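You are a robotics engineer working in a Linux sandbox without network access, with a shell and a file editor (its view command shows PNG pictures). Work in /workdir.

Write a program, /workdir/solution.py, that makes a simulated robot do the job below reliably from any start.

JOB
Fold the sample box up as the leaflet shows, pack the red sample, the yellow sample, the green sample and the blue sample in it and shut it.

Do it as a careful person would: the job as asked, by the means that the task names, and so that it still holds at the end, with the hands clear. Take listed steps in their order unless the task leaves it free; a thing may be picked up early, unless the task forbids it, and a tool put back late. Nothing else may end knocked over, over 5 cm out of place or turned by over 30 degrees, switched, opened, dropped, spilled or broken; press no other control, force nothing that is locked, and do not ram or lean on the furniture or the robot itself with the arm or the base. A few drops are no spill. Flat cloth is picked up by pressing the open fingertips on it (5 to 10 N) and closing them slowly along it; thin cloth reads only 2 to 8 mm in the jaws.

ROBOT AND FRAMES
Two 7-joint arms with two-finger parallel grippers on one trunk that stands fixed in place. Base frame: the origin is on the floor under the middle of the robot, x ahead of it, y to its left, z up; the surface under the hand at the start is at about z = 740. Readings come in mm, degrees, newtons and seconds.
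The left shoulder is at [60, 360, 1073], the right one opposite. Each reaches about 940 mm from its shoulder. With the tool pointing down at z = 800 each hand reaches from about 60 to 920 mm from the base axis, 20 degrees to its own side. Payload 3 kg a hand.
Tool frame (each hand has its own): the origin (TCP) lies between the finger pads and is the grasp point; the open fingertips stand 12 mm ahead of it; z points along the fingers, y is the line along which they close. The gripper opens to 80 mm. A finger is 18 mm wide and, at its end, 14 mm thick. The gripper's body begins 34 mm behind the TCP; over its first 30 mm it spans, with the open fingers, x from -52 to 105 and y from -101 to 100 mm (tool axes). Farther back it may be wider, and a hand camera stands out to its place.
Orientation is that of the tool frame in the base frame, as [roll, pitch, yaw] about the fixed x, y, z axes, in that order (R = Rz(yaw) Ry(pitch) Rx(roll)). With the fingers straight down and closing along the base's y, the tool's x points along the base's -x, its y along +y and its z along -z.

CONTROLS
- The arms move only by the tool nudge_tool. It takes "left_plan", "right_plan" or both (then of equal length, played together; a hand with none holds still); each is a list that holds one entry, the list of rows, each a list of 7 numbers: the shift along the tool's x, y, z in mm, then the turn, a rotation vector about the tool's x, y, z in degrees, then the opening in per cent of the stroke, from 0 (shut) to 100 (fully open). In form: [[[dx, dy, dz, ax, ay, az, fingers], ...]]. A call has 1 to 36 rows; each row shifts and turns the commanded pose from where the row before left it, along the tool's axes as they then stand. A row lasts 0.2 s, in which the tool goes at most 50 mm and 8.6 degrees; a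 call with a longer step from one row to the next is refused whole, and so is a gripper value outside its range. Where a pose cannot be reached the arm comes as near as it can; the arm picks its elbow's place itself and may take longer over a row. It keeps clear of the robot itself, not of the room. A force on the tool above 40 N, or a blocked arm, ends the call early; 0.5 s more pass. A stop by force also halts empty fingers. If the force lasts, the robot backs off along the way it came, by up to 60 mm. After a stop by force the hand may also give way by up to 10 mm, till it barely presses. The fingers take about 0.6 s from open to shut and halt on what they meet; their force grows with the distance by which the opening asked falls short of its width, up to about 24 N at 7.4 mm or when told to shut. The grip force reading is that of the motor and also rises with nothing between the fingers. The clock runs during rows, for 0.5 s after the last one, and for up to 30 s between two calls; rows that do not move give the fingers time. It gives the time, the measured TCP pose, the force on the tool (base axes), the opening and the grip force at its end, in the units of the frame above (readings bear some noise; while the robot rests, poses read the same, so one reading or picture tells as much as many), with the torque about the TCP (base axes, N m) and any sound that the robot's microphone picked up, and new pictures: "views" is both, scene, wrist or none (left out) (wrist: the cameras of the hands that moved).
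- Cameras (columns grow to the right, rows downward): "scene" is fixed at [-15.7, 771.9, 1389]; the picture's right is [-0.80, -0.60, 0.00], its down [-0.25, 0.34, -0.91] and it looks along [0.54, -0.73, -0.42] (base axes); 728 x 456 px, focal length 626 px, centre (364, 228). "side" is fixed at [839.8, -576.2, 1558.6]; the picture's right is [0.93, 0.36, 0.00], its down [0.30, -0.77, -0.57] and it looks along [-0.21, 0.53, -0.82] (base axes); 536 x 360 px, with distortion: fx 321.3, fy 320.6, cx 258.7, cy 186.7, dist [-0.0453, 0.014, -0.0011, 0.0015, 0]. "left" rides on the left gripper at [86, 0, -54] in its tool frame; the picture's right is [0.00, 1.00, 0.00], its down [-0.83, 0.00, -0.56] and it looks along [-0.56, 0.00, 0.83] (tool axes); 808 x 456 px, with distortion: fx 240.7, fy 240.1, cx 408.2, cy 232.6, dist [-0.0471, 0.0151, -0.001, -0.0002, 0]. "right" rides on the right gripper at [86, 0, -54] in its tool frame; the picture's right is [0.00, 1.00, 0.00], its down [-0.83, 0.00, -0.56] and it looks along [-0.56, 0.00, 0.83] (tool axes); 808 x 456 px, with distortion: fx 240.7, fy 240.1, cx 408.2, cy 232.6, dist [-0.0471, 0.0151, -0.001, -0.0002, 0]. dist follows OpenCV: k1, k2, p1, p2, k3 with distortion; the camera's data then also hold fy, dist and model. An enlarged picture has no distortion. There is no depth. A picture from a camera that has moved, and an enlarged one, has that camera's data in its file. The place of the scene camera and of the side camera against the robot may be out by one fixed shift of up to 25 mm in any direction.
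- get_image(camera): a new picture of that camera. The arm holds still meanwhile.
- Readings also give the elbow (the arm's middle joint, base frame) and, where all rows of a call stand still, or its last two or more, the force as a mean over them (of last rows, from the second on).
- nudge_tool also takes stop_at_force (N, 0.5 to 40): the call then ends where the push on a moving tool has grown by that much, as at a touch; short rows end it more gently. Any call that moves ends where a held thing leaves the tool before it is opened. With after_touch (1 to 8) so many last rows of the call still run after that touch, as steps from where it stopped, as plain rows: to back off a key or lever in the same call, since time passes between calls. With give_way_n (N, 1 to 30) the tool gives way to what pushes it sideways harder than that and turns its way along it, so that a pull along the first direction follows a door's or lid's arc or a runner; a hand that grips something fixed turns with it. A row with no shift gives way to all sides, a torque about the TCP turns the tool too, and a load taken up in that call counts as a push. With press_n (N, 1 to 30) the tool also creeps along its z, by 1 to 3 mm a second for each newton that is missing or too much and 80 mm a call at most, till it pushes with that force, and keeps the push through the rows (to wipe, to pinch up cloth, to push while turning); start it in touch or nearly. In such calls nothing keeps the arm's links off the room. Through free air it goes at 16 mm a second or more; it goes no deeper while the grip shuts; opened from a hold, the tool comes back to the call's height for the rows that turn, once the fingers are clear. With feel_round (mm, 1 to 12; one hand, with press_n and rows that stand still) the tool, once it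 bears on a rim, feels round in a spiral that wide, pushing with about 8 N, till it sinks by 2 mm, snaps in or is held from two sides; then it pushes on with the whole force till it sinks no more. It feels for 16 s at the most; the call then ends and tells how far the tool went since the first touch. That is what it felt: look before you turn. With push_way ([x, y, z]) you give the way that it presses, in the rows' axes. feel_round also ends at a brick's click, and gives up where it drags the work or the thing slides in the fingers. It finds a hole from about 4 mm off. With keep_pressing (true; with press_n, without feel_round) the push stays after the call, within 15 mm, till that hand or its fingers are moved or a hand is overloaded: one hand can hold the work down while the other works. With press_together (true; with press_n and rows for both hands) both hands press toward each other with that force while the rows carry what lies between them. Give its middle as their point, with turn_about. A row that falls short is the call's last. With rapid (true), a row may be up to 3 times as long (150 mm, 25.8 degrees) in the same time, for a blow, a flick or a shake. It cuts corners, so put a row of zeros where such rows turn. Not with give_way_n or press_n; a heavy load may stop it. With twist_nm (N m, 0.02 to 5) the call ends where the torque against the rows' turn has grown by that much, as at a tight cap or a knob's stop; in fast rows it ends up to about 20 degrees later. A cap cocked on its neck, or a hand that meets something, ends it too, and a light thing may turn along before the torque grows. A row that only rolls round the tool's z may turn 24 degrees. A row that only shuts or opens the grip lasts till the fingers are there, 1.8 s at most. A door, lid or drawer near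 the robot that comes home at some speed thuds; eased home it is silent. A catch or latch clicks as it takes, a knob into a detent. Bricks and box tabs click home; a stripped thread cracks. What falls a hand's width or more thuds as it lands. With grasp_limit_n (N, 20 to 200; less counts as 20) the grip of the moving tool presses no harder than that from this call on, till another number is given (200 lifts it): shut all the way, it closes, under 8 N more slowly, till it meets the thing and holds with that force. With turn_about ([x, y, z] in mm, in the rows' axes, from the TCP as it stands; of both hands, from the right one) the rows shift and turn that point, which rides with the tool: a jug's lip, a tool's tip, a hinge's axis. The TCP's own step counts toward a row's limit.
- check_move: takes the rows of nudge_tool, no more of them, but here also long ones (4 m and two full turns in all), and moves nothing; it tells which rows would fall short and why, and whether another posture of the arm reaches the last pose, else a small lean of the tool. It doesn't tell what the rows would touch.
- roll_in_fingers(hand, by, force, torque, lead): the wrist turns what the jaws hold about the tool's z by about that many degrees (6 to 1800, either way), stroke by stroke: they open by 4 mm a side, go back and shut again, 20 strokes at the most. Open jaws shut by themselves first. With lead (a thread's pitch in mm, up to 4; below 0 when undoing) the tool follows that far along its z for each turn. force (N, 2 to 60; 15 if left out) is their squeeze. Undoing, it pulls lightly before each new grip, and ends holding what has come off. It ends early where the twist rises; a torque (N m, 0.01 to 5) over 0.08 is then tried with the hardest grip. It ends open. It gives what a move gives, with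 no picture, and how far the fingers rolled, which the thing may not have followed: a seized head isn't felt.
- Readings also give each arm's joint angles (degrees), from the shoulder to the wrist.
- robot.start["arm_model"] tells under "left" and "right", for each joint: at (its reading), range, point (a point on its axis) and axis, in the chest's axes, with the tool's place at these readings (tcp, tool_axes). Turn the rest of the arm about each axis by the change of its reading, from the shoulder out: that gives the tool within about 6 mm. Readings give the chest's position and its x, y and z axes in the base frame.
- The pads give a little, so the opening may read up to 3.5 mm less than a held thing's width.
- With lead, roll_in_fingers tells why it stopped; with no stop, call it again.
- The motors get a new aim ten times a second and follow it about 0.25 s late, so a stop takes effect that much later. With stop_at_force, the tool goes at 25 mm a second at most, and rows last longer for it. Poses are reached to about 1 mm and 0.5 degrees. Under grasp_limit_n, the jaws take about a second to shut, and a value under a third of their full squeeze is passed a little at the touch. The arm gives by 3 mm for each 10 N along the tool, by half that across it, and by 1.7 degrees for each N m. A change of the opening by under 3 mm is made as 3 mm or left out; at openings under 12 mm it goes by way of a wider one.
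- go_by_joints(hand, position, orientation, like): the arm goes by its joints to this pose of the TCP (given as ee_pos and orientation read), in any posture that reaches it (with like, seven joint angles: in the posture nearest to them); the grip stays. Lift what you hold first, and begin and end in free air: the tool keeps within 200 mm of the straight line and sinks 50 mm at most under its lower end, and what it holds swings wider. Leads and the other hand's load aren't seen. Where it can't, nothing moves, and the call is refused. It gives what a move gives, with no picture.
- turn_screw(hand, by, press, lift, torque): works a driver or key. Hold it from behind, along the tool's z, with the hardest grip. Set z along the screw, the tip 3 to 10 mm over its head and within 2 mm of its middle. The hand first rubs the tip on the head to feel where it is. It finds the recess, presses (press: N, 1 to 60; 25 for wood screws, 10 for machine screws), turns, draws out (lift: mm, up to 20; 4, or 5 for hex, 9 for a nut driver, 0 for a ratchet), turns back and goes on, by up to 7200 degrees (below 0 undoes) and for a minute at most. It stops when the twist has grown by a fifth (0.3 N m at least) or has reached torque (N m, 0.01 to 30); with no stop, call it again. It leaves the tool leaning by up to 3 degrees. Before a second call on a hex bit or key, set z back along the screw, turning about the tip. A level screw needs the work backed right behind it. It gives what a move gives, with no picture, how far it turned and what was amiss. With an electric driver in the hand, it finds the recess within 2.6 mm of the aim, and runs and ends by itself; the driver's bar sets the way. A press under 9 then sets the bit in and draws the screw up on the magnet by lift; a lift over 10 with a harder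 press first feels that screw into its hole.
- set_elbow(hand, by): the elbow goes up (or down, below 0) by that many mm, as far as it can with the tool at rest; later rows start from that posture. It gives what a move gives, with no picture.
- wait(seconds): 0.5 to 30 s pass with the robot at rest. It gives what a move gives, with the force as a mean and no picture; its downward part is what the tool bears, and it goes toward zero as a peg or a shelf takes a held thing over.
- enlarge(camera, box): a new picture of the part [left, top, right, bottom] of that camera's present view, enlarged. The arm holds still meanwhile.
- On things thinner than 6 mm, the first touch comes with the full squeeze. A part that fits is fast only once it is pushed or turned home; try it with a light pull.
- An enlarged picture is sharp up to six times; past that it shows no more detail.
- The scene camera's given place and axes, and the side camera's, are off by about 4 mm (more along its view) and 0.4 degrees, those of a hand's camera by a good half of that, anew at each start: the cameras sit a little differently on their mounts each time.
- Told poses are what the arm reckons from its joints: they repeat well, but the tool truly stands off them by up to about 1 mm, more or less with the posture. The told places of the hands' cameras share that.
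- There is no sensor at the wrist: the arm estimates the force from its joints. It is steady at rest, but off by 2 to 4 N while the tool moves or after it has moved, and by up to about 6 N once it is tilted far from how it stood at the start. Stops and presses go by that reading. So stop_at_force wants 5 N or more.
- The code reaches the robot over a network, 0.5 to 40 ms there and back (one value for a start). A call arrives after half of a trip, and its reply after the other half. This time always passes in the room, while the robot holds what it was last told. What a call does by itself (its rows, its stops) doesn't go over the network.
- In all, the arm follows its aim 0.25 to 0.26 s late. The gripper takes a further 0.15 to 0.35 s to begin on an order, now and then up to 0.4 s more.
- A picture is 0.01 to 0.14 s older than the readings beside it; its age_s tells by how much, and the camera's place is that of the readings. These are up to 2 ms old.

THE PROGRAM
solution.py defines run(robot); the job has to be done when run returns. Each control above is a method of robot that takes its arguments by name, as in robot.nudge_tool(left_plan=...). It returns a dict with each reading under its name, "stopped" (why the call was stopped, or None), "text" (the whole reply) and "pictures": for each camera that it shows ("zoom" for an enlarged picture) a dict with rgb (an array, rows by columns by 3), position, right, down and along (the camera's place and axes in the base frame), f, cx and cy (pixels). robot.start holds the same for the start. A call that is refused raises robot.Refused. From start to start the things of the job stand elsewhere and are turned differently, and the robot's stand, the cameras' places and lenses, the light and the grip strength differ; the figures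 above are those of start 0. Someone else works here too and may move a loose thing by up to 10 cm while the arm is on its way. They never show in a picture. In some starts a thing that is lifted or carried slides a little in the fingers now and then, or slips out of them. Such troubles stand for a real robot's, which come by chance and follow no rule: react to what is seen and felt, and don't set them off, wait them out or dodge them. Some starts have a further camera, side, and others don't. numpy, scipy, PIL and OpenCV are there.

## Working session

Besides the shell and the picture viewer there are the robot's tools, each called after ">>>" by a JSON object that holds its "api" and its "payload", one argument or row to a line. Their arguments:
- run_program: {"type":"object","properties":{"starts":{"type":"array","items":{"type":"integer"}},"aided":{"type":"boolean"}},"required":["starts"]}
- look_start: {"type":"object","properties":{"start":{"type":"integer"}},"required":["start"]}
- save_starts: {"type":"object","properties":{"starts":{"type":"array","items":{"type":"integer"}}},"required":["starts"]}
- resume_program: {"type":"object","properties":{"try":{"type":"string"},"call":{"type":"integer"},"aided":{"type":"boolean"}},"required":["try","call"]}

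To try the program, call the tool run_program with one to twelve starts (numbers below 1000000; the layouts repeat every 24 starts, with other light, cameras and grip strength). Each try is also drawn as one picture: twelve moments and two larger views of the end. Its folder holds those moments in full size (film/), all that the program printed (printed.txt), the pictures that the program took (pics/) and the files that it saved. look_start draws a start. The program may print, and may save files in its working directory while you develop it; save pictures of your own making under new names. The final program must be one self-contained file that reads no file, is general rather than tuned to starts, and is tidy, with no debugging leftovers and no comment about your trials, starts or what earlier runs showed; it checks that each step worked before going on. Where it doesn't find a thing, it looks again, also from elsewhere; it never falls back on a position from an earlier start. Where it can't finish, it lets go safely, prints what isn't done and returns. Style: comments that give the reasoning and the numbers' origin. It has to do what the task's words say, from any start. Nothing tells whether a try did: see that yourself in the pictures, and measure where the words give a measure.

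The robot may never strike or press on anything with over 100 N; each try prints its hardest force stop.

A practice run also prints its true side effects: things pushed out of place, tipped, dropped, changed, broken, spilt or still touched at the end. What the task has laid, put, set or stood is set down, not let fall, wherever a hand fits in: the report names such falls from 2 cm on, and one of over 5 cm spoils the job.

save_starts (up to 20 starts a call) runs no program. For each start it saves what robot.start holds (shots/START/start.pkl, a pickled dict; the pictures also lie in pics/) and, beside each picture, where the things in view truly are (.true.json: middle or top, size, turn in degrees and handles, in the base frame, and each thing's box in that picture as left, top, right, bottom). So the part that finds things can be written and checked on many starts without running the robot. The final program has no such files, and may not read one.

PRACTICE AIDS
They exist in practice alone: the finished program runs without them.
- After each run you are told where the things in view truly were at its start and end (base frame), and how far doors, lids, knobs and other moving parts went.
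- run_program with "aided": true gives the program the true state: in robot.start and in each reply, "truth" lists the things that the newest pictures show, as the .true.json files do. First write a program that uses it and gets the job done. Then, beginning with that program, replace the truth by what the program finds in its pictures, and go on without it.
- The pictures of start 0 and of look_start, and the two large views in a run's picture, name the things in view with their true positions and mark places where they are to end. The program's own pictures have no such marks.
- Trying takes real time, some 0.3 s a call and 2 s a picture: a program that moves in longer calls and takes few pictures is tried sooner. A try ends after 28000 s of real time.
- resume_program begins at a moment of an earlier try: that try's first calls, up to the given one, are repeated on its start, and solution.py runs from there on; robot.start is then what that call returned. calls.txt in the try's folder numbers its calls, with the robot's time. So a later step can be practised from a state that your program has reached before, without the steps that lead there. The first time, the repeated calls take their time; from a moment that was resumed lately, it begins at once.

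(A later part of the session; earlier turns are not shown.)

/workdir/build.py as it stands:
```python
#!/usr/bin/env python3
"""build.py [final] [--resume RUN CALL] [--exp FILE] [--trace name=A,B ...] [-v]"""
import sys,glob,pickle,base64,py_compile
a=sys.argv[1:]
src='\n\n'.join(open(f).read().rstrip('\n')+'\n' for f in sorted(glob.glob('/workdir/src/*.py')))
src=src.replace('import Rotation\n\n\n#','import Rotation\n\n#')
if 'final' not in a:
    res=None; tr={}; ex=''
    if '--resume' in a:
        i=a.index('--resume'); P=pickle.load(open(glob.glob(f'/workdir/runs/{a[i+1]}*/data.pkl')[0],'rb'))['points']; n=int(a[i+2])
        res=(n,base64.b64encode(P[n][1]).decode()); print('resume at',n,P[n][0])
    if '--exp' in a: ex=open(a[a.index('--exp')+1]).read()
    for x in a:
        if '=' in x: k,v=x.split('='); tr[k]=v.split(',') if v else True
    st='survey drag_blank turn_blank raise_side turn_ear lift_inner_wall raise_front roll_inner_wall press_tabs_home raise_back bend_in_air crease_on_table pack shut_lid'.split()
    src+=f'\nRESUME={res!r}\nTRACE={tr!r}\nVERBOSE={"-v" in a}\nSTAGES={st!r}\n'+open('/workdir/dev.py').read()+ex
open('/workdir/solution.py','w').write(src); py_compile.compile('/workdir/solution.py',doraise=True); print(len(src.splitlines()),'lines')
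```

>>> {"api": "resume_program", "payload": {
  "try": "081_start10",
  "call": 735,
  "aided": true
}}

```text
start 10: the program ran to its end; ended at 1679 s after 92 calls; force stops 0; side effects: none; picture: runs/083_start10/film.png
truly, at the start (base frame, mm): sample box middle [651.0, -215.0, 741.0], turned 176.0 degrees; red sample middle [590.0, 57.0, 755.0], turned -100.0 degrees; sample box inside top [651.0, -216.0, 743.0], turned 176.0 degrees; yellow sample middle [539.0, -41.0, 755.0], turned -81.0 degrees; green sample middle [696.0, 89.0, 755.0], turned 166.0 degrees; blue sample middle [703.0, 21.0, 755.0], turned -24.0 degrees; leaflet middle [737.0, 360.0, 873.0], turned -90.0 degrees; sample box right back ear middle [532.0, -301.0, 741.0], turned to 0.0 degrees (shut 90.0, open 0.0); sample box right side middle [538.0, -207.0, 741.0], turned to 0.0 degrees (shut 90.0, open 0.0); sample box back wall middle [645.0, -309.0, 741.0], turned to -0.0 degrees (shut 90.0, open 0.0); piston needle middle [397.0, 260.0, 772.0], turned 90.0 degrees; piston needle middle [397.0, 210.0, 772.0], turned 90.0 degrees; sample box right lid wing middle [536.0, -394.0, 741.0], turned to 0.0 degrees (shut 90.0, open 0.0); blue bonnet middle [413.0, 340.0, 770.0], turned 90.0 degrees; sample box lid middle [640.0, -398.0, 741.0], turned to -0.0 degrees (shut 90.0, open 0.0); sample box right front ear middle [544.0, -111.0, 741.0], turned to -0.0 degrees (shut 90.0, open 0.0)
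truly, at the end (base frame, mm): sample box middle [599.0, -198.0, 741.0], turned -180.0 degrees; red sample middle [639.0, -221.0, 758.0], turned -180.0 degrees; sample box inside top [599.0, -200.0, 743.0], turned -180.0 degrees; yellow sample middle [637.0, -173.0, 758.0], turned 170.0 degrees; green sample middle [558.0, -224.0, 758.0], turned 180.0 degrees; blue sample middle [558.0, -164.0, 758.0], turned 1.0 degrees; sample box lid middle [599.0, -205.0, 784.0], turned to 94.6 degrees (shut 90.0, open 0.0); sample box back wall middle [600.0, -271.0, 764.0], turned to 87.5 degrees (shut 90.0, open 0.0); sample box right back ear middle [534.0, -266.0, 764.0], turned to 90.7 degrees (shut 90.0, open 0.0); sample box right lid wing middle [514.0, -203.0, 767.0], turned to 95.1 degrees (shut 90.0, open 0.0); sample box wall top middle [599.0, -129.0, 787.0], turned to 81.1 degrees (shut 90.0, open 0.0); sample box right side middle [508.0, -199.0, 764.0], turned to 90.2 degrees (shut 90.0, open 0.0); sample box left back ear middle [665.0, -266.0, 764.0], turned to 89.6 degrees (shut 90.0, open 0.0); sample box left lid wing middle [684.0, -202.0, 767.0], turned to 96.9 degrees (shut 90.0, open 0.0); sample box lid flap middle [599.0, -138.0, 763.0], turned to 85.1 degrees (shut 90.0, open 0.0); sample box inner wall middle [599.0, -133.0, 765.0], turned to 97.9 degrees (shut 90.0, open 0.0)
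truly, parts that move: sample box right back ear turns from 90 (shut) to 0 (open) degrees: 0 at the start, -49.3 to 169 on the way, 90.7 at the end; sample box right side turns from 90 (shut) to 0 (open) degrees: 0 at the start, -0.1 to 152 on the way, 90.2 at the end; sample box back wall turns from 90 (shut) to 0 (open) degrees: -0 at the start, -0.9 to 90.7 on the way, 87.5 at the end; sample box right lid wing turns from 90 (shut) to 0 (open) degrees: 0 at the start, 0 to 160.1 on the way, 95.1 at the end; sample box lid turns from 90 (shut) to 0 (open) degrees: -0 at the start, -4.9 to 94.6 on the way, 94.6 at the end; sample box right front ear turns from 90 (shut) to 0 (open) degrees: -0 at the start, -49.3 to 154.5 on the way, 89.6 at the end; sample box left back ear turns from 90 (shut) to 0 (open) degrees: 0 at the start, -62.7 to 164.5 on the way, 89.6 at the end; sample box front wall turns from 90 (shut) to 0 (open) degrees: -0 at the start, -0 to 90.7 on the way, 89.4 at the end
```

```bash
cd /workdir; grep -v '^$' runs/083_start10/printed.txt | cut -c1-170
```

```text
#741 look2 ok 428/461 0s d(-2.0,-2.2,0.5) NS86/90 FBE93/90 BW47/45 LID0/1 FWG100/97
       red true [ 42. -21.  18.] 180.0 tilt 0 | seen [ 39. -21.  18.] 0 0 0 packed True [0. 0. 0.]
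       yellow true [52. 40. 18.] 169.0 tilt 0 | seen [50. 42. 18.] 168 0 0 packed False [6. 7. 0.]
       green true [-39. -22.  18.] 179.0 tilt 0 | seen [-42. -23.  18.] -1 0 0 packed True [0. 0. 0.]
       blue true [-40.  23.  18.] 0.0 tilt 0 | seen [-42.  23.  18.] 0 0 0 packed True [0. 0. 0.]
      box BW45 |598,-196,0 y0 t0
>> #741 pack['red'] t=1489 real=10
>> #741 pack['yellow'] t=1489 real=10
  draw_in yellow at 741 [6. 7. 0.]
  #742 r(-22,-47,281) F(-1,-0,-2) w80 BW45 |598,-196,0 y0 t0
  #743 r(-158,-269,282) F(1,1,0) w80  |598,-196,0 y0 t0
  #744 l(47,40,230) F(-0,2,-0) w0  |598,-196,0 y0 t0
  #746 l(48,41,62) F(-1,1,-1) w0 BW45 |598,-196,0 y0 t0
  #747 l(47,39,46) F(1,1,1) w0 BW45 |598,-196,0 y0 t0
  #748 l(48,39,46) F(2,1,7) w0 BW45 |598,-196,0 y0 t0
  #749 l(34,24,46) F(2,4,5) w0 BW45 |598,-196,0 y0 t0
  #750 l(33,24,106) F(2,1,-2) w0 BW45 |598,-196,0 y0 t0
   -> [39. 25. 18.] 169.0 0
  #756 unwind right [-39.   6.  52.] -> [-4.  4. 17.] 
#757 look2 ok 429/459 0s d(-1.9,-2.3,0.5) NS86/90 FBE93/90 BW47/45 LID0/1 FWG101/97
>> #757 pack['green'] t=1522 real=43
>> #757 pack['blue'] t=1522 real=43
#763 look2 ok 423/461 8s d(-1.7,-2.3,0.4) NS85/90 FBE93/90 BW47/45 LID0/1 FWG101/97
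       red true [ 42. -21.  18.] 180.0 tilt 0 | seen [ 38. -21.  18.] 1 0 0 packed True [0. 0. 0.]
       yellow true [39. 26. 18.] 169.0 tilt 0 | seen [36. 26. 18.] 170 0 0 packed True [0. 0. 0.]
       green true [-39. -22.  18.] 179.0 tilt 0 | seen [-42. -22.  18.] -1 0 0 packed True [0. 0. 0.]
       blue true [-40.  22.  18.] 0.0 tilt 0 | seen [-42.  22.  18.] 0 0 0 packed True [0. 0. 0.]
      box BW45 |598,-196,0 y0 t0
=== push blue 763
#775 look2 ok 423/458 0s d(-1.6,-2.6,0.4) NS86/90 FBE93/90 BW47/45 LID-0/1 FWG101/97
       red true [ 41. -21.  18.] 180.0 tilt 0 | seen [ 39. -20.  18.] -1 0 0 packed True [0. 0. 0.]
       yellow true [39. 26. 18.] 169.0 tilt 0 | seen [37. 27. 18.] 168 0 0 packed True [0. 0. 0.]
       green true [-40. -22.  18.] 179.0 tilt 0 | seen [-42. -23.  18.] 0 0 0 packed True [0. 0. 0.]
       blue true [-40.  52.  18.] 0.0 tilt 0 | seen [-42.  52.  18.] 1 0 0 packed False [ 0. 11.  0.]
      box BW45 |598,-196,0 y0 t0
>> #775 pack['red'] t=1566 real=82
>> #775 pack['yellow'] t=1566 real=82
>> #775 pack['green'] t=1566 real=82
>> #775 pack['blue'] t=1566 real=82
  draw_in blue at 775 [ 0. 11.  0.]
  #776 r(-20,-50,279) F(0,-1,-0) w80 BW45 |598,-196,0 y0 t0
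  #777 r(-159,-270,278) F(-1,-2,-2) w80  |598,-196,0 y0 t0
  #778 l(-41,49,226) F(0,0,-1) w0  |598,-196,0 y0 t0
  #780 l(-43,48,58) F(3,-0,1) w0 BW45 |598,-196,0 y0 t0
  #781 l(-41,50,46) F(-0,0,0) w0 BW45 |598,-196,0 y0 t0
  #782 l(-40,49,46) F(1,1,6) w0 BW45 |598,-196,0 y0 t0
  #783 l(-40,31,46) F(1,4,8) w0 BW45 |598,-196,0 y0 t0
  #784 l(-41,31,106) F(1,2,-0) w0 BW45 |598,-196,0 y0 t0
   -> [-39.  35.  18.] 0.0 0
#790 look2 ok 421/461 0s d(-1.7,-2.5,0.5) NS85/90 FBE93/90 BW47/45 LID-0/1 FWG101/97
#796 look2 ok 417/461 0s d(-1.7,-2.6,0.4) NS85/90 FBE94/90 BW48/45 LID-0/1 FWG101/97
       red true [ 42. -21.  18.] 180.0 tilt 0 | seen [ 38. -20.  18.] -1 0 0 packed True [0. 0. 0.]
       yellow true [39. 26. 18.] 169.0 tilt 0 | seen [35. 27. 18.] 169 0 0 packed True [0. 0. 0.]
       green true [-39. -22.  18.] 179.0 tilt 0 | seen [-42. -22.  18.] -1 0 0 packed True [0. 0. 0.]
       blue true [-39.  36.  18.] 0.0 tilt 0 | seen [-41.  37.  18.] 1 0 0 packed True [0. 0. 0.]
      box BW45 |598,-196,0 y0 t0
>> #796 shut_lid t=1607 real=123
#799 look1 NONE 66/207 2s d(-1.7,-2.6,0.4) NS85/90 FBE94/90 FWG101/97
#827 look2 ok 304/309 0s d(-1.8,-0.5,0.7) FS94/91 NBE97/91 FBE94/90 BW87/88 LID97/95 FWG101/97
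END 827 NS90 NBE91 FBE90 WT81 IW98 BW88 LID95 FL85 NW95 FWG97 |599,-198,0 y0 t0 real=215
```

```bash
cd /workdir; cp -r src /tmp/src_ctx12_b; ./build.py; cat all.sh
```

```text
2415 lines
#!/bin/bash
# prints the printed.txt of all starts of the newest run
n=$(ls -d runs/* | sort -V | tail -1 | sed 's/_start.*//')
for d in $(ls -d ${n}_start* | sort -V); do echo "== $d"; grep -v '^\s*$' $d/printed.txt | grep -v "TXT \['hardest" | grep -E "${2:-.}" | cut -c1-${1:-200}; done
```

>>> {"api": "run_program", "payload": {
  "starts": [48,50,52,53,54,56,58,59,60,61,64,68],
  "aided": true
}}

```text
start 48: the program ran to its end; ended at 1407 s after 638 calls; force stops 0; side effects: none; picture: runs/084_start48/film.png
truly, at the start (base frame, mm): sample box middle [660.0, -165.0, 741.0], turned 176.0 degrees; red sample middle [561.0, 61.0, 755.0], turned 115.0 degrees; sample box inside top [660.0, -167.0, 743.0], turned 176.0 degrees; yellow sample middle [805.0, 85.0, 755.0], turned 39.0 degrees; green sample middle [733.0, 71.0, 755.0], turned -105.0 degrees; blue sample middle [659.0, 139.0, 755.0], turned -146.0 degrees; sample box back wall middle [653.0, -260.0, 741.0], turned to -0.0 degrees (shut 90.0, open 0.0); leaflet middle [737.0, 410.0, 873.0], turned -90.0 degrees; sample box lid middle [647.0, -348.0, 741.0], turned to 0.0 degrees (shut 90.0, open 0.0); sample box right back ear middle [540.0, -251.0, 741.0], turned to 0.0 degrees (shut 90.0, open 0.0); sample box right lid wing middle [543.0, -344.0, 741.0], turned to 0.0 degrees (shut 90.0, open 0.0); piston needle middle [397.0, 260.0, 772.0], turned 90.0 degrees; piston needle middle [397.0, 310.0, 772.0], turned 90.0 degrees; piston needle middle [397.0, 210.0, 772.0], turned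 90.0 degrees; sample box left back ear middle [767.0, -267.0, 741.0], turned to 0.0 degrees (shut 90.0, open 0.0); sample box right side middle [546.0, -158.0, 741.0], turned to 0.0 degrees (shut 90.0, open 0.0)
truly, at the end (base frame, mm): sample box middle [598.0, -180.0, 741.0], turned -179.0 degrees; red sample middle [637.0, -212.0, 758.0], turned -178.0 degrees; sample box inside top [598.0, -182.0, 743.0], turned -179.0 degrees; yellow sample middle [642.0, -158.0, 758.0], turned 1.0 degrees; green sample middle [559.0, -204.0, 758.0], turned -179.0 degrees; blue sample middle [558.0, -159.0, 758.0], turned -179.0 degrees; sample box lid middle [598.0, -187.0, 785.0], turned to 94.3 degrees (shut 90.0, open 0.0); sample box back wall middle [599.0, -253.0, 764.0], turned to 87.4 degrees (shut 90.0, open 0.0); sample box right back ear middle [533.0, -249.0, 764.0], turned to 89.8 degrees (shut 90.0, open 0.0); sample box right lid wing middle [512.0, -186.0, 768.0], turned to 93.2 degrees (shut 90.0, open 0.0); sample box wall top middle [598.0, -112.0, 787.0], turned to 86.4 degrees (shut 90.0, open 0.0); sample box right side middle [507.0, -181.0, 764.0], turned to 89.9 degrees (shut 90.0, open 0.0); sample box left back ear middle [665.0, -248.0, 764.0], turned to 89.4 degrees (shut 90.0, open 0.0); sample box left lid wing middle [683.0, -184.0, 768.0], turned to 97.5 degrees (shut 90.0, open 0.0); sample box lid flap middle [598.0, -120.0, 764.0], turned to 85.3 degrees (shut 90.0, open 0.0); sample box inner wall middle [598.0, -116.0, 765.0], turned to 92.7 degrees (shut 90.0, open 0.0)
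truly, parts that move: sample box back wall turns from 90 (shut) to 0 (open) degrees: -0 at the start, -0.1 to 90.6 on the way, 87.4 at the end; sample box lid turns from 90 (shut) to 0 (open) degrees: 0 at the start, -5.4 to 94.3 on the way, 94.3 at the end; sample box right back ear turns from 90 (shut) to 0 (open) degrees: 0 at the start, -33.8 to 169.9 on the way, 89.8 at the end; sample box right lid wing turns from 90 (shut) to 0 (open) degrees: 0 at the start, 0 to 157.1 on the way, 93.2 at the end; sample box left back ear turns from 90 (shut) to 0 (open) degrees: 0 at the start, -42.6 to 165.8 on the way, 89.4 at the end; sample box right side turns from 90 (shut) to 0 (open) degrees: 0 at the start, -0.1 to 148 on the way, 89.9 at the end; sample box lid flap turns from 90 (shut) to 0 (open) degrees: 0 at the start, 0 to 128.8 on the way, 85.3 at the end; sample box front wall turns from 90 (shut) to 0 (open) degrees: -0 at the start, -0 to 90.7 on the way, 89.4 at the end

start 50: the program ran to its end; ended at 1589 s after 754 calls; force stops 0; side effects: none; picture: runs/084_start50/film.png
truly, at the start (base frame, mm): sample box middle [629.0, -302.0, 741.0], turned -164.0 degrees; red sample middle [556.0, 10.0, 755.0], turned -87.0 degrees; sample box inside top [630.0, -304.0, 743.0], turned -164.0 degrees; yellow sample middle [594.0, -89.0, 755.0], turned 4.0 degrees; green sample middle [769.0, -119.0, 755.0], turned 101.0 degrees; blue sample middle [848.0, -84.0, 755.0], turned 35.0 degrees; sample box right side middle [520.0, -334.0, 741.0], turned to 0.0 degrees (shut 90.0, open 0.0); sample box right back ear middle [546.0, -424.0, 741.0], turned to 0.0 degrees (shut 90.0, open 0.0); sample box back wall middle [656.0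, -393.0, 741.0], turned to -0.0 degrees (shut 90.0, open 0.0); sample box right front ear middle [493.0, -241.0, 741.0], turned to -0.0 degrees (shut 90.0, open 0.0); sample box right lid wing middle [581.0, -510.0, 741.0], turned to 0.0 degrees (shut 90.0, open 0.0); sample box front wall middle [603.0, -211.0, 741.0], turned to -0.0 degrees (shut 90.0, open 0.0); sample box lid middle [680.0, -478.0, 741.0], turned to -0.0 degrees (shut 90.0, open 0.0); sample box wall top middle [596.0, -187.0, 741.0], turned to -0.0 degrees (shut 90.0, open 0.0); sample box inner wall middle [589.0, -162.0, 741.0], turned to 0.0 degrees (shut 90.0, open 0.0); sample box left side middle [739.0, -270.0, 741.0], turned to 0.0 degrees (shut 90.0, open 0.0)
truly, at the end (base frame, mm): sample box middle [595.0, -231.0, 741.0], turned -179.0 degrees; red sample middle [634.0, -255.0, 758.0], turned 1.0 degrees; sample box inside top [595.0, -233.0, 743.0], turned -179.0 degrees; yellow sample middle [635.0, -209.0, 758.0], turned 1.0 degrees; green sample middle [555.0, -265.0, 758.0], turned -175.0 degrees; blue sample middle [553.0, -210.0, 758.0], turned 1.0 degrees; sample box lid middle [595.0, -238.0, 784.0], turned to 94.6 degrees (shut 90.0, open 0.0); sample box back wall middle [596.0, -304.0, 764.0], turned to 87.4 degrees (shut 90.0, open 0.0); sample box right back ear middle [530.0, -301.0, 764.0], turned to 89.4 degrees (shut 90.0, open 0.0); sample box right lid wing middle [509.0, -237.0, 767.0], turned to 94.5 degrees (shut 90.0, open 0.0); sample box wall top middle [594.0, -163.0, 787.0], turned to 87.1 degrees (shut 90.0, open 0.0); sample box right side middle [503.0, -232.0, 764.0], turned to 90.1 degrees (shut 90.0, open 0.0); sample box left back ear middle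 [662.0, -299.0, 764.0], turned to 89.4 degrees (shut 90.0, open 0.0); sample box left lid wing middle [680.0, -235.0, 767.0], turned to 96.4 degrees (shut 90.0, open 0.0); sample box lid flap middle [594.0, -171.0, 764.0], turned to 85.1 degrees (shut 90.0, open 0.0); sample box inner wall middle [594.0, -167.0, 765.0], turned to 92.0 degrees (shut 90.0, open 0.0)
truly, parts that move: sample box right side turns from 90 (shut) to 0 (open) degrees: 0 at the start, -0.7 to 154.6 on the way, 90.1 at the end; sample box right back ear turns from 90 (shut) to 0 (open) degrees: 0 at the start, -58.8 to 165.4 on the way, 89.4 at the end; sample box back wall turns from 90 (shut) to 0 (open) degrees: -0 at the start, -1.5 to 90.6 on the way, 87.4 at the end; sample box right front ear turns from 90 (shut) to 0 (open) degrees: -0 at the start, -58.8 to 149.5 on the way, 89.6 at the end; sample box right lid wing turns from 90 (shut) to 0 (open) degrees: 0 at the start, 0 to 159.3 on the way, 94.5 at the end; sample box front wall turns from 90 (shut) to 0 (open) degrees: -0 at the start, -0 to 90.7 on the way, 89.3 at the end; sample box lid turns from 90 (shut) to 0 (open) degrees: -0 at the start, -3.8 to 94.6 on the way, 94.6 at the end; sample box wall top turns from 90 (shut) to 0 (open) degrees: -0 at the start, -0.1 to 98.6 on the way, 87.1 at the end

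start 52: the program ran to its end; ended at 1433 s after 672 calls; force stops 0; side effects: none; picture: runs/084_start52/film.png
truly, at the start (base frame, mm): sample box middle [725.0, -115.0, 741.0], turned -167.0 degrees; red sample middle [603.0, 107.0, 755.0], turned -53.0 degrees; sample box inside top [725.0, -117.0, 743.0], turned -167.0 degrees; yellow sample middle [762.0, 138.0, 755.0], turned -68.0 degrees; green sample middle [630.0, 212.0, 755.0], turned 126.0 degrees; blue sample middle [922.0, 167.0, 755.0], turned -140.0 degrees; piston needle middle [447.0, 360.0, 772.0], turned 90.0 degrees; piston needle middle [447.0, 410.0, 772.0], turned 90.0 degrees; piston needle middle [447.0, 310.0, 772.0], turned 90.0 degrees; blue bonnet middle [463.0, 490.0, 770.0], turned 90.0 degrees; needle stand middle [423.0, 360.0, 757.0], turned -90.0 degrees; valve spring middle [399.0, 360.0, 760.0], turned 90.0 degrees; valve spring middle [399.0, 410.0, 760.0], turned 90.0 degrees; valve spring middle [399.0, 310.0, 760.0], turned 90.0 degrees; leaflet middle [787.0, 510.0, 873.0], turned -90.0 degrees; sample box right side middle [614.0, -142.0, 741.0], turned to 0.0 degrees (shut 90.0, open 0.0)
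truly, at the end (base frame, mm): sample box middle [620.0, -152.0, 741.0], turned -180.0 degrees; red sample middle [660.0, -177.0, 758.0], turned 1.0 degrees; sample box inside top [620.0, -153.0, 743.0], turned -180.0 degrees; yellow sample middle [664.0, -131.0, 758.0], turned 1.0 degrees; green sample middle [585.0, -183.0, 758.0], turned 179.0 degrees; blue sample middle [583.0, -131.0, 758.0], turned -180.0 degrees; sample box lid middle [620.0, -159.0, 785.0], turned to 93.7 degrees (shut 90.0, open 0.0); sample box back wall middle [621.0, -224.0, 764.0], turned to 87.4 degrees (shut 90.0, open 0.0); sample box right back ear middle [555.0, -220.0, 764.0], turned to 90.1 degrees (shut 90.0, open 0.0); sample box right lid wing middle [535.0, -157.0, 768.0], turned to 95.3 degrees (shut 90.0, open 0.0); sample box wall top middle [620.0, -83.0, 787.0], turned to 80.4 degrees (shut 90.0, open 0.0); sample box right side middle [529.0, -152.0, 764.0], turned to 90.2 degrees (shut 90.0, open 0.0); sample box left back ear middle [687.0, -219.0, 764.0], turned to 90.2 degrees (shut 90.0, open 0.0); sample box left lid wing middle [706.0, -156.0, 768.0], turned to 95.2 degrees (shut 90.0, open 0.0); sample box lid flap middle [620.0, -91.0, 766.0], turned to 85.9 degrees (shut 90.0, open 0.0); sample box inner wall middle [620.0, -87.0, 766.0], turned to 98.5 degrees (shut 90.0, open 0.0)
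truly, parts that move: sample box right side turns from 90 (shut) to 0 (open) degrees: 0 at the start, -0.4 to 155.2 on the way, 90.2 at the end; sample box right back ear turns from 90 (shut) to 0 (open) degrees: 0 at the start, -60.8 to 166.1 on the way, 90.1 at the end; sample box right lid wing turns from 90 (shut) to 0 (open) degrees: 0 at the start, 0 to 160.5 on the way, 95.3 at the end; sample box inner wall turns from 90 (shut) to 0 (open) degrees: 0 at the start, 0 to 109.2 on the way, 98.5 at the end; sample box right front ear turns from 90 (shut) to 0 (open) degrees: -0 at the start, -60.8 to 152.2 on the way, 89.6 at the end; sample box wall top turns from 90 (shut) to 0 (open) degrees: -0 at the start, -0.1 to 98.7 on the way, 80.4 at the end; sample box lid turns from 90 (shut) to 0 (open) degrees: -0 at the start, -4.3 to 93.7 on the way, 93.7 at the end; sample box back wall turns from 90 (shut) to 0 (open) degrees: -0 at the start, -0.2 to 90.7 on the way, 87.4 at the end

start 53: the program ran to its end; ended at 1491 s after 709 calls; force stops 0; side effects: none; picture: runs/084_start53/film.png
truly, at the start (base frame, mm): sample box middle [679.0, -192.0, 741.0], turned -170.0 degrees; red sample middle [829.0, -5.0, 755.0], turned -24.0 degrees; sample box inside top [679.0, -193.0, 743.0], turned -170.0 degrees; yellow sample middle [731.0, 60.0, 755.0], turned 165.0 degrees; green sample middle [731.0, 161.0, 755.0], turned -9.0 degrees; blue sample middle [842.0, 92.0, 755.0], turned -96.0 degrees; sample box right side middle [567.0, -211.0, 741.0], turned to 0.0 degrees (shut 90.0, open 0.0); sample box right back ear middle [583.0, -304.0, 741.0], turned to 0.0 degrees (shut 90.0, open 0.0); sample box back wall middle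 [695.0, -285.0, 741.0], turned to -0.0 degrees (shut 90.0, open 0.0); sample box front wall middle [663.0, -99.0, 741.0], turned to -0.0 degrees (shut 90.0, open 0.0); sample box right front ear middle [550.0, -116.0, 741.0], turned to -0.0 degrees (shut 90.0, open 0.0); sample box right lid wing middle [609.0, -393.0, 741.0], turned to 0.0 degrees (shut 90.0, open 0.0); sample box lid middle [711.0, -372.0, 741.0], turned to -0.0 degrees (shut 90.0, open 0.0); piston needle middle [447.0, 260.0, 772.0], turned 90.0 degrees; sample box wall top middle [659.0, -73.0, 741.0], turned to -0.0 degrees (shut 90.0, open 0.0); sample box left side middle [792.0, -172.0, 741.0], turned to 0.0 degrees (shut 90.0, open 0.0)
truly, at the end (base frame, mm): sample box middle [621.0, -175.0, 741.0], turned -180.0 degrees; red sample middle [665.0, -211.0, 758.0], turned 10.0 degrees; sample box inside top [621.0, -177.0, 743.0], turned -180.0 degrees; yellow sample middle [658.0, -152.0, 758.0], turned -180.0 degrees; green sample middle [579.0, -199.0, 758.0], turned 1.0 degrees; blue sample middle [585.0, -152.0, 758.0], turned 1.0 degrees; sample box lid middle [621.0, -182.0, 785.0], turned to 94.0 degrees (shut 90.0, open 0.0); sample box back wall middle [622.0, -248.0, 764.0], turned to 87.3 degrees (shut 90.0, open 0.0); sample box right back ear middle [556.0, -244.0, 764.0], turned to 89.9 degrees (shut 90.0, open 0.0); sample box right lid wing middle [536.0, -181.0, 768.0], turned to 95.0 degrees (shut 90.0, open 0.0); sample box wall top middle [621.0, -107.0, 787.0], turned to 80.3 degrees (shut 90.0, open 0.0); sample box left back ear middle [688.0, -243.0, 764.0], turned to 89.9 degrees (shut 90.0, open 0.0); sample box right side middle [530.0, -176.0, 764.0], turned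 to 90.5 degrees (shut 90.0, open 0.0); sample box left lid wing middle [707.0, -180.0, 768.0], turned to 95.8 degrees (shut 90.0, open 0.0); sample box lid flap middle [621.0, -115.0, 765.0], turned to 85.7 degrees (shut 90.0, open 0.0); sample box inner wall middle [621.0, -111.0, 766.0], turned to 98.6 degrees (shut 90.0, open 0.0)
truly, parts that move: sample box right side turns from 90 (shut) to 0 (open) degrees: 0 at the start, -1.5 to 152.7 on the way, 90.5 at the end; sample box right back ear turns from 90 (shut) to 0 (open) degrees: 0 at the start, -52 to 166.7 on the way, 89.9 at the end; sample box back wall turns from 90 (shut) to 0 (open) degrees: -0 at the start, -0.1 to 90.6 on the way, 87.3 at the end; sample box front wall turns from 90 (shut) to 0 (open) degrees: -0 at the start, -0 to 90.7 on the way, 89.4 at the end; sample box right front ear turns from 90 (shut) to 0 (open) degrees: -0 at the start, -52 to 151.1 on the way, 89.6 at the end; sample box right lid wing turns from 90 (shut) to 0 (open) degrees: 0 at the start, 0 to 159.9 on the way, 95 at the end; sample box lid turns from 90 (shut) to 0 (open) degrees: -0 at the start, -2.2 to 94 on the way, 94 at the end; sample box wall top turns from 90 (shut) to 0 (open) degrees: -0 at the start, -0 to 98.8 on the way, 80.3 at the end

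start 54: the program ran to its end; ended at 1597 s after 767 calls; force stops 1, the hardest at 40 N; side effects: none; picture: runs/084_start54/film.png
truly, at the start (base frame, mm): sample box middle [663.0, -309.0, 741.0], turned 165.0 degrees; red sample middle [542.0, 30.0, 755.0], turned -165.0 degrees; sample box inside top [663.0, -310.0, 743.0], turned 165.0 degrees; yellow sample middle [631.0, 20.0, 755.0], turned -38.0 degrees; green sample middle [535.0, -83.0, 755.0], turned -81.0 degrees; blue sample middle [639.0, -72.0, 755.0], turned 135.0 degrees; piston needle middle [397.0, 110.0, 772.0], turned 90.0 degrees; piston needle middle [397.0, 160.0, 772.0], turned 90.0 degrees; sample box right back ear middle [529.0, -370.0, 741.0], turned to 0.0 degrees (shut 90.0, open 0.0); sample box right side middle [553.0, -279.0, 741.0], turned to 0.0 degrees (shut 90.0, open 0.0); valve spring middle [349.0, 110.0, 760.0], turned 90.0 degrees; piston needle middle [397.0, 210.0, 772.0], turned 90.0 degrees; valve spring middle [349.0, 160.0, 760.0], turned 90.0 degrees; needle stand middle [373.0, 160.0, 757.0], turned -90.0 degrees; sample box right lid wing middle [515.0, -462.0, 741.0], turned to 0.0 degrees (shut 90.0, open 0.0); sample box right front ear middle [577.0, -186.0, 741.0], turned to -0.0 degrees (shut 90.0, open 0.0)
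truly, at the end (base frame, mm): sample box middle [598.0, -163.0, 741.0], turned -180.0 degrees; red sample middle [643.0, -189.0, 758.0], turned 179.0 degrees; sample box inside top [598.0, -165.0, 743.0], turned -180.0 degrees; yellow sample middle [641.0, -143.0, 758.0], turned 180.0 degrees; green sample middle [561.0, -188.0, 758.0], turned -179.0 degrees; blue sample middle [556.0, -144.0, 758.0], turned -179.0 degrees; sample box lid flap middle [598.0, -264.0, 913.0], turned to 75.0 degrees (shut 90.0, open 0.0); sample box lid middle [598.0, -273.0, 841.0], turned to 35.8 degrees (shut 90.0, open 0.0); sample box right lid wing middle [512.0, -257.0, 846.0], turned to 94.4 degrees (shut 90.0, open 0.0); sample box left lid wing middle [683.0, -257.0, 846.0], turned to 96.8 degrees (shut 90.0, open 0.0); sample box back wall middle [598.0, -250.0, 758.0], turned to 47.5 degrees (shut 90.0, open 0.0); sample box right back ear middle [532.0, -231.0, 764.0], turned to 91.5 degrees (shut 90.0, open 0.0); sample box left back ear middle [664.0, -232.0, 764.0], turned to 89.7 degrees (shut 90.0, open 0.0); piston needle middle [397.0, 160.0, 772.0], turned 90.0 degrees; piston needle middle [397.0, 210.0, 772.0], turned 90.0 degrees; piston needle middle [397.0, 110.0, 772.0], turned 90.0 degrees
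truly, parts that move: sample box right back ear turns from 90 (shut) to 0 (open) degrees: 0 at the start, -60.9 to 169.2 on the way, 91.5 at the end; sample box right side turns from 90 (shut) to 0 (open) degrees: 0 at the start, -0.1 to 155.3 on the way, 90.6 at the end; sample box right lid wing turns from 90 (shut) to 0 (open) degrees: 0 at the start, 0 to 159 on the way, 94.4 at the end; sample box right front ear turns from 90 (shut) to 0 (open) degrees: -0 at the start, -60.9 to 153.6 on the way, 89.6 at the end; sample box back wall turns from 90 (shut) to 0 (open) degrees: -0 at the start, -0.3 to 90.6 on the way, 47.5 at the end; sample box front wall turns from 90 (shut) to 0 (open) degrees: -0 at the start, -0 to 90.8 on the way, 89.4 at the end; sample box lid turns from 90 (shut) to 0 (open) degrees: -0 at the start, -5.6 to 65.5 on the way, 35.8 at the end; sample box left back ear turns from 90 (shut) to 0 (open) degrees: 0 at the start, -64.6 to 164.8 on the way, 89.7 at the end

start 56: the program ran to its end; ended at 1572 s after 735 calls; force stops 0; side effects: none; picture: runs/084_start56/film.png
truly, at the start (base frame, mm): sample box middle [650.0, -245.0, 741.0], turned -169.0 degrees; red sample middle [660.0, 96.0, 755.0], turned 15.0 degrees; sample box inside top [650.0, -247.0, 743.0], turned -169.0 degrees; yellow sample middle [591.0, -15.0, 755.0], turned -133.0 degrees; green sample middle [753.0, -14.0, 755.0], turned -131.0 degrees; blue sample middle [871.0, 40.0, 755.0], turned 45.0 degrees; sample box right back ear middle [555.0, -358.0, 741.0], turned to 0.0 degrees (shut 90.0, open 0.0); sample box right side middle [538.0, -266.0, 741.0], turned to 0.0 degrees (shut 90.0, open 0.0); sample box back wall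 middle [667.0, -338.0, 741.0], turned to -0.0 degrees (shut 90.0, open 0.0); sample box right lid wing middle [582.0, -447.0, 741.0], turned to 0.0 degrees (shut 90.0, open 0.0); sample box lid middle [684.0, -425.0, 741.0], turned to -0.0 degrees (shut 90.0, open 0.0); sample box right front ear middle [520.0, -171.0, 741.0], turned to -0.0 degrees (shut 90.0, open 0.0); sample box front wall middle [633.0, -152.0, 741.0], turned to -0.0 degrees (shut 90.0, open 0.0); sample box lid flap middle [699.0, -508.0, 741.0], turned to 0.0 degrees (shut 90.0, open 0.0); sample box left back ear middle [779.0, -316.0, 741.0], turned to 0.0 degrees (shut 90.0, open 0.0); sample box wall top middle [628.0, -127.0, 741.0], turned to -0.0 degrees (shut 90.0, open 0.0)
truly, at the end (base frame, mm): sample box middle [593.0, -185.0, 741.0], turned -180.0 degrees; red sample middle [636.0, -208.0, 758.0], turned 0.0 degrees; sample box inside top [593.0, -186.0, 743.0], turned -180.0 degrees; yellow sample middle [634.0, -162.0, 758.0], turned -180.0 degrees; green sample middle [555.0, -216.0, 758.0], turned 179.0 degrees; blue sample middle [555.0, -163.0, 758.0], turned 0.0 degrees; sample box lid middle [593.0, -192.0, 786.0], turned to 93.1 degrees (shut 90.0, open 0.0); sample box back wall middle [594.0, -257.0, 764.0], turned to 87.3 degrees (shut 90.0, open 0.0); sample box right back ear middle [528.0, -253.0, 764.0], turned to 89.5 degrees (shut 90.0, open 0.0); sample box right lid wing middle [508.0, -189.0, 769.0], turned to 96.4 degrees (shut 90.0, open 0.0); sample box wall top middle [593.0, -116.0, 787.0], turned to 81.1 degrees (shut 90.0, open 0.0); sample box right side middle [502.0, -185.0, 764.0], turned to 90.5 degrees (shut 90.0, open 0.0); sample box left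 back ear middle [659.0, -253.0, 764.0], turned to 89.9 degrees (shut 90.0, open 0.0); sample box lid flap middle [593.0, -124.0, 767.0], turned to 86.5 degrees (shut 90.0, open 0.0); sample box left lid wing middle [679.0, -189.0, 769.0], turned to 94.3 degrees (shut 90.0, open 0.0); sample box inner wall middle [593.0, -120.0, 765.0], turned to 97.9 degrees (shut 90.0, open 0.0)
truly, parts that move: sample box right back ear turns from 90 (shut) to 0 (open) degrees: 0 at the start, -53.2 to 165.5 on the way, 89.5 at the end; sample box right side turns from 90 (shut) to 0 (open) degrees: 0 at the start, -1.7 to 153 on the way, 90.5 at the end; sample box back wall turns from 90 (shut) to 0 (open) degrees: -0 at the start, -0.2 to 90.6 on the way, 87.3 at the end; sample box right lid wing turns from 90 (shut) to 0 (open) degrees: 0 at the start, 0 to 162.3 on the way, 96.4 at the end; sample box lid turns from 90 (shut) to 0 (open) degrees: -0 at the start, -2.8 to 93.2 on the way, 93.1 at the end; sample box right front ear turns from 90 (shut) to 0 (open) degrees: -0 at the start, -53.2 to 150 on the way, 89.6 at the end; sample box front wall turns from 90 (shut) to 0 (open) degrees: -0 at the start, -0 to 91 on the way, 89.4 at the end; sample box lid flap turns from 90 (shut) to 0 (open) degrees: 0 at the start, 0 to 132 on the way, 86.5 at the end

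start 58: the program ran to its end; ended at 1503 s after 682 calls; force stops 1, the hardest at 40 N; side effects: none; picture: runs/084_start58/film.png
truly, at the start (base frame, mm): sample box middle [651.0, -215.0, 741.0], turned 176.0 degrees; red sample middle [590.0, 57.0, 755.0], turned -100.0 degrees; sample box inside top [651.0, -217.0, 743.0], turned 176.0 degrees; yellow sample middle [539.0, -41.0, 755.0], turned -81.0 degrees; green sample middle [696.0, 89.0, 755.0], turned 166.0 degrees; blue sample middle [703.0, 21.0, 755.0], turned -24.0 degrees; sample box right side middle [537.0, -208.0, 741.0], turned to 0.0 degrees (shut 90.0, open 0.0); sample box right back ear middle [532.0, -301.0, 741.0], turned to 0.0 degrees (shut 90.0, open 0.0); leaflet middle [737.0, 360.0, 873.0], turned -90.0 degrees; sample box right front ear middle [544.0, -111.0, 741.0], turned to -0.0 degrees (shut 90.0, open 0.0); sample box back wall middle [645.0, -309.0, 741.0], turned to -0.0 degrees (shut 90.0, open 0.0); sample box right lid wing middle [535.0, -394.0, 741.0], turned to 0.0 degrees (shut 90.0, open 0.0); sample box front wall middle [658.0, -121.0, 741.0], turned to -0.0 degrees (shut 90.0, open 0.0); sample box wall top middle [659.0, -95.0, 741.0], turned to -0.0 degrees (shut 90.0, open 0.0); sample box lid middle [639.0, -398.0, 741.0], turned to -0.0 degrees (shut 90.0, open 0.0); sample box inner wall middle [661.0, -70.0, 741.0], turned to 0.0 degrees (shut 90.0, open 0.0)
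truly, at the end (base frame, mm): sample box middle [595.0, -199.0, 741.0], turned -179.0 degrees; red sample middle [636.0, -221.0, 758.0], turned -180.0 degrees; sample box inside top [595.0, -200.0, 743.0], turned -179.0 degrees; yellow sample middle [639.0, -173.0, 758.0], turned -179.0 degrees; green sample middle [553.0, -236.0, 758.0], turned 174.0 degrees; blue sample middle [552.0, -176.0, 758.0], turned -2.0 degrees; sample box lid middle [595.0, -206.0, 785.0], turned to 93.9 degrees (shut 90.0, open 0.0); sample box back wall middle [596.0, -271.0, 764.0], turned to 87.3 degrees (shut 90.0, open 0.0); sample box right back ear middle [530.0, -268.0, 764.0], turned to 89.7 degrees (shut 90.0, open 0.0); sample box right lid wing middle [510.0, -204.0, 768.0], turned to 95.7 degrees (shut 90.0, open 0.0); sample box wall top middle [594.0, -130.0, 787.0], turned to 82.3 degrees (shut 90.0, open 0.0); sample box right side middle [504.0, -200.0, 764.0], turned to 90.3 degrees (shut 90.0, open 0.0); sample box left back ear middle [662.0, -266.0, 764.0], turned to 89.6 degrees (shut 90.0, open 0.0); sample box left lid wing middle [680.0, -202.0, 768.0], turned to 95.8 degrees (shut 90.0, open 0.0); sample box lid flap middle [594.0, -138.0, 765.0], turned to 85.8 degrees (shut 90.0, open 0.0); sample box inner wall middle [594.0, -134.0, 765.0], turned to 96.7 degrees (shut 90.0, open 0.0)
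truly, parts that move: sample box right side turns from 90 (shut) to 0 (open) degrees: 0 at the start, -0.1 to 153.8 on the way, 90.3 at the end; sample box right back ear turns from 90 (shut) to 0 (open) degrees: 0 at the start, -55.7 to 167 on the way, 89.7 at the end; sample box right front ear turns from 90 (shut) to 0 (open) degrees: -0 at the start, -55.7 to 149.4 on the way, 89.6 at the end; sample box back wall turns from 90 (shut) to 0 (open) degrees: -0 at the start, -0.1 to 90.6 on the way, 87.3 at the end; sample box right lid wing turns from 90 (shut) to 0 (open) degrees: 0 at the start, 0 to 161.1 on the way, 95.7 at the end; sample box front wall turns from 90 (shut) to 0 (open) degrees: -0 at the start, -0 to 91 on the way, 89.4 at the end; sample box wall top turns from 90 (shut) to 0 (open) degrees: -0 at the start, -0.1 to 98.7 on the way, 82.3 at the end; sample box lid turns from 90 (shut) to 0 (open) degrees: -0 at the start, -1.7 to 93.9 on the way, 93.9 at the end

start 59: the program ran to its end; ended at 1618 s after 774 calls; force stops 1, the hardest at 233 N; side effects: none; picture: runs/084_start59/film.png
truly, at the start (base frame, mm): sample box middle [699.0, -32.0, 741.0], turned 165.0 degrees; red sample middle [600.0, 188.0, 755.0], turned -114.0 degrees; sample box inside top [698.0, -33.0, 743.0], turned 165.0 degrees; yellow sample middle [681.0, 185.0, 755.0], turned -86.0 degrees; green sample middle [916.0, 159.0, 755.0], turned 11.0 degrees; blue sample middle [762.0, 208.0, 755.0], turned -173.0 degrees; piston needle middle [447.0, 410.0, 772.0], turned 90.0 degrees; piston needle middle [447.0, 360.0, 772.0], turned 90.0 degrees; piston needle middle [447.0, 310.0, 772.0], turned 90.0 degrees; blue bonnet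 middle [463.0, 490.0, 770.0], turned 90.0 degrees; needle stand middle [423.0, 360.0, 757.0], turned -90.0 degrees; valve spring middle [399.0, 410.0, 760.0], turned 90.0 degrees; valve spring middle [399.0, 360.0, 760.0], turned 90.0 degrees; valve spring middle [399.0, 310.0, 760.0], turned 90.0 degrees; leaflet middle [787.0, 510.0, 873.0], turned -90.0 degrees; valve seat middle [383.0, 485.0, 752.0], turned 90.0 degrees
truly, at the end (base frame, mm): sample box middle [622.0, -155.0, 741.0], turned 180.0 degrees; red sample middle [660.0, -181.0, 758.0], turned 180.0 degrees; sample box inside top [622.0, -157.0, 743.0], turned 180.0 degrees; yellow sample middle [661.0, -133.0, 758.0], turned -180.0 degrees; green sample middle [586.0, -178.0, 758.0], turned 0.0 degrees; blue sample middle [585.0, -133.0, 758.0], turned 180.0 degrees; sample box lid middle [622.0, -162.0, 785.0], turned to 94.0 degrees (shut 90.0, open 0.0); sample box back wall middle [622.0, -228.0, 764.0], turned to 87.4 degrees (shut 90.0, open 0.0); sample box right back ear middle [556.0, -223.0, 764.0], turned to 90.9 degrees (shut 90.0, open 0.0); sample box wall top middle [622.0, -87.0, 787.0], turned to 80.8 degrees (shut 90.0, open 0.0); sample box right lid wing middle [537.0, -160.0, 768.0], turned to 95.2 degrees (shut 90.0, open 0.0); sample box right side middle [531.0, -155.0, 764.0], turned to 90.5 degrees (shut 90.0, open 0.0); sample box left back ear middle [688.0, -223.0, 764.0], turned to 90.8 degrees (shut 90.0, open 0.0); sample box left lid wing middle [708.0, -160.0, 768.0], turned to 95.7 degrees (shut 90.0, open 0.0); sample box lid flap middle [622.0, -95.0, 765.0], turned to 85.7 degrees (shut 90.0, open 0.0); sample box inner wall middle [622.0, -91.0, 765.0],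 turned to 98.1 degrees (shut 90.0, open 0.0)
truly, parts that move: sample box lid flap turns from 90 (shut) to 0 (open) degrees: 0 at the start, 0 to 130.4 on the way, 85.7 at the end; sample box right front ear turns from 90 (shut) to 0 (open) degrees: -0 at the start, -68.1 to 151.5 on the way, 89.6 at the end; sample box right lid wing turns from 90 (shut) to 0 (open) degrees: 0 at the start, 0 to 160.3 on the way, 95.2 at the end; sample box lid turns from 90 (shut) to 0 (open) degrees: -0 at the start, -4.7 to 94 on the way, 94 at the end; sample box right side turns from 90 (shut) to 0 (open) degrees: 0 at the start, -1.1 to 157.5 on the way, 90.5 at the end; sample box inner wall turns from 90 (shut) to 0 (open) degrees: 0 at the start, -0.6 to 108.9 on the way, 98.1 at the end; sample box wall top turns from 90 (shut) to 0 (open) degrees: -0 at the start, -1 to 98.8 on the way, 80.8 at the end; sample box front wall turns from 90 (shut) to 0 (open) degrees: -0 at the start, -0 to 90.7 on the way, 89.4 at the end

start 60: the program ran to its end; ended at 1522 s after 709 calls; force stops 0; side effects: none; picture: runs/084_start60/film.png
truly, at the start (base frame, mm): sample box middle [665.0, -275.0, 741.0], turned 178.0 degrees; red sample middle [569.0, -59.0, 755.0], turned 75.0 degrees; sample box inside top [664.0, -277.0, 743.0], turned 178.0 degrees; yellow sample middle [895.0, -137.0, 755.0], turned -149.0 degrees; green sample middle [636.0, -43.0, 755.0], turned -105.0 degrees; blue sample middle [739.0, -36.0, 755.0], turned 98.0 degrees; sample box right back ear middle [547.0, -365.0, 741.0], turned to 0.0 degrees (shut 90.0, open 0.0); sample box right lid wing middle [554.0, -458.0, 741.0], turned to 0.0 degrees (shut 90.0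, open 0.0); sample box right side middle [550.0, -271.0, 741.0], turned to 0.0 degrees (shut 90.0, open 0.0); sample box back wall middle [661.0, -370.0, 741.0], turned to -0.0 degrees (shut 90.0, open 0.0); piston needle middle [397.0, 110.0, 772.0], turned 90.0 degrees; sample box lid middle [658.0, -459.0, 741.0], turned to 0.0 degrees (shut 90.0, open 0.0); piston needle middle [397.0, 160.0, 772.0], turned 90.0 degrees; sample box right front ear middle [554.0, -175.0, 741.0], turned to -0.0 degrees (shut 90.0, open 0.0); piston needle middle [397.0, 210.0, 772.0], turned 90.0 degrees; valve spring middle [349.0, 110.0, 760.0], turned 90.0 degrees
truly, at the end (base frame, mm): sample box middle [594.0, -228.0, 741.0], turned 180.0 degrees; red sample middle [631.0, -250.0, 758.0], turned 0.0 degrees; sample box inside top [594.0, -230.0, 743.0], turned 180.0 degrees; yellow sample middle [632.0, -205.0, 758.0], turned -180.0 degrees; green sample middle [557.0, -251.0, 758.0], turned 0.0 degrees; blue sample middle [556.0, -204.0, 758.0], turned -180.0 degrees; sample box lid middle [594.0, -235.0, 784.0], turned to 94.5 degrees (shut 90.0, open 0.0); sample box back wall middle [594.0, -301.0, 764.0], turned to 87.5 degrees (shut 90.0, open 0.0); sample box right back ear middle [529.0, -296.0, 764.0], turned to 90.0 degrees (shut 90.0, open 0.0); sample box wall top middle [594.0, -160.0, 787.0], turned to 80.5 degrees (shut 90.0, open 0.0); sample box right lid wing middle [509.0, -233.0, 767.0], turned to 95.1 degrees (shut 90.0, open 0.0); sample box right side middle [503.0, -228.0, 764.0], turned to 90.6 degrees (shut 90.0, open 0.0); sample box left back ear middle [660.0, -296.0, 764.0], turned to 90.9 degrees (shut 90.0, open 0.0); sample box left lid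 wing middle [680.0, -233.0, 767.0], turned to 95.7 degrees (shut 90.0, open 0.0); sample box lid flap middle [594.0, -168.0, 764.0], turned to 85.2 degrees (shut 90.0, open 0.0); sample box inner wall middle [594.0, -163.0, 766.0], turned to 98.5 degrees (shut 90.0, open 0.0)
truly, parts that move: sample box right back ear turns from 90 (shut) to 0 (open) degrees: 0 at the start, -68.1 to 165 on the way, 90 at the end; sample box right lid wing turns from 90 (shut) to 0 (open) degrees: 0 at the start, 0 to 160.2 on the way, 95.1 at the end; sample box right side turns from 90 (shut) to 0 (open) degrees: 0 at the start, -0.2 to 157.5 on the way, 90.6 at the end; sample box back wall turns from 90 (shut) to 0 (open) degrees: -0 at the start, -0.3 to 90.7 on the way, 87.5 at the end; sample box lid turns from 90 (shut) to 0 (open) degrees: 0 at the start, -4.3 to 94.5 on the way, 94.5 at the end; sample box right front ear turns from 90 (shut) to 0 (open) degrees: -0 at the start, -68.2 to 150.2 on the way, 89.6 at the end; sample box left back ear turns from 90 (shut) to 0 (open) degrees: 0 at the start, -50.4 to 171.9 on the way, 90.9 at the end; sample box left side turns from 90 (shut) to 0 (open) degrees: 0 at the start, 0 to 152.4 on the way, 90.4 at the end

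start 61: the program ran to its end; ended at 1474 s after 706 calls; force stops 0; side effects: none; picture: runs/084_start61/film.png
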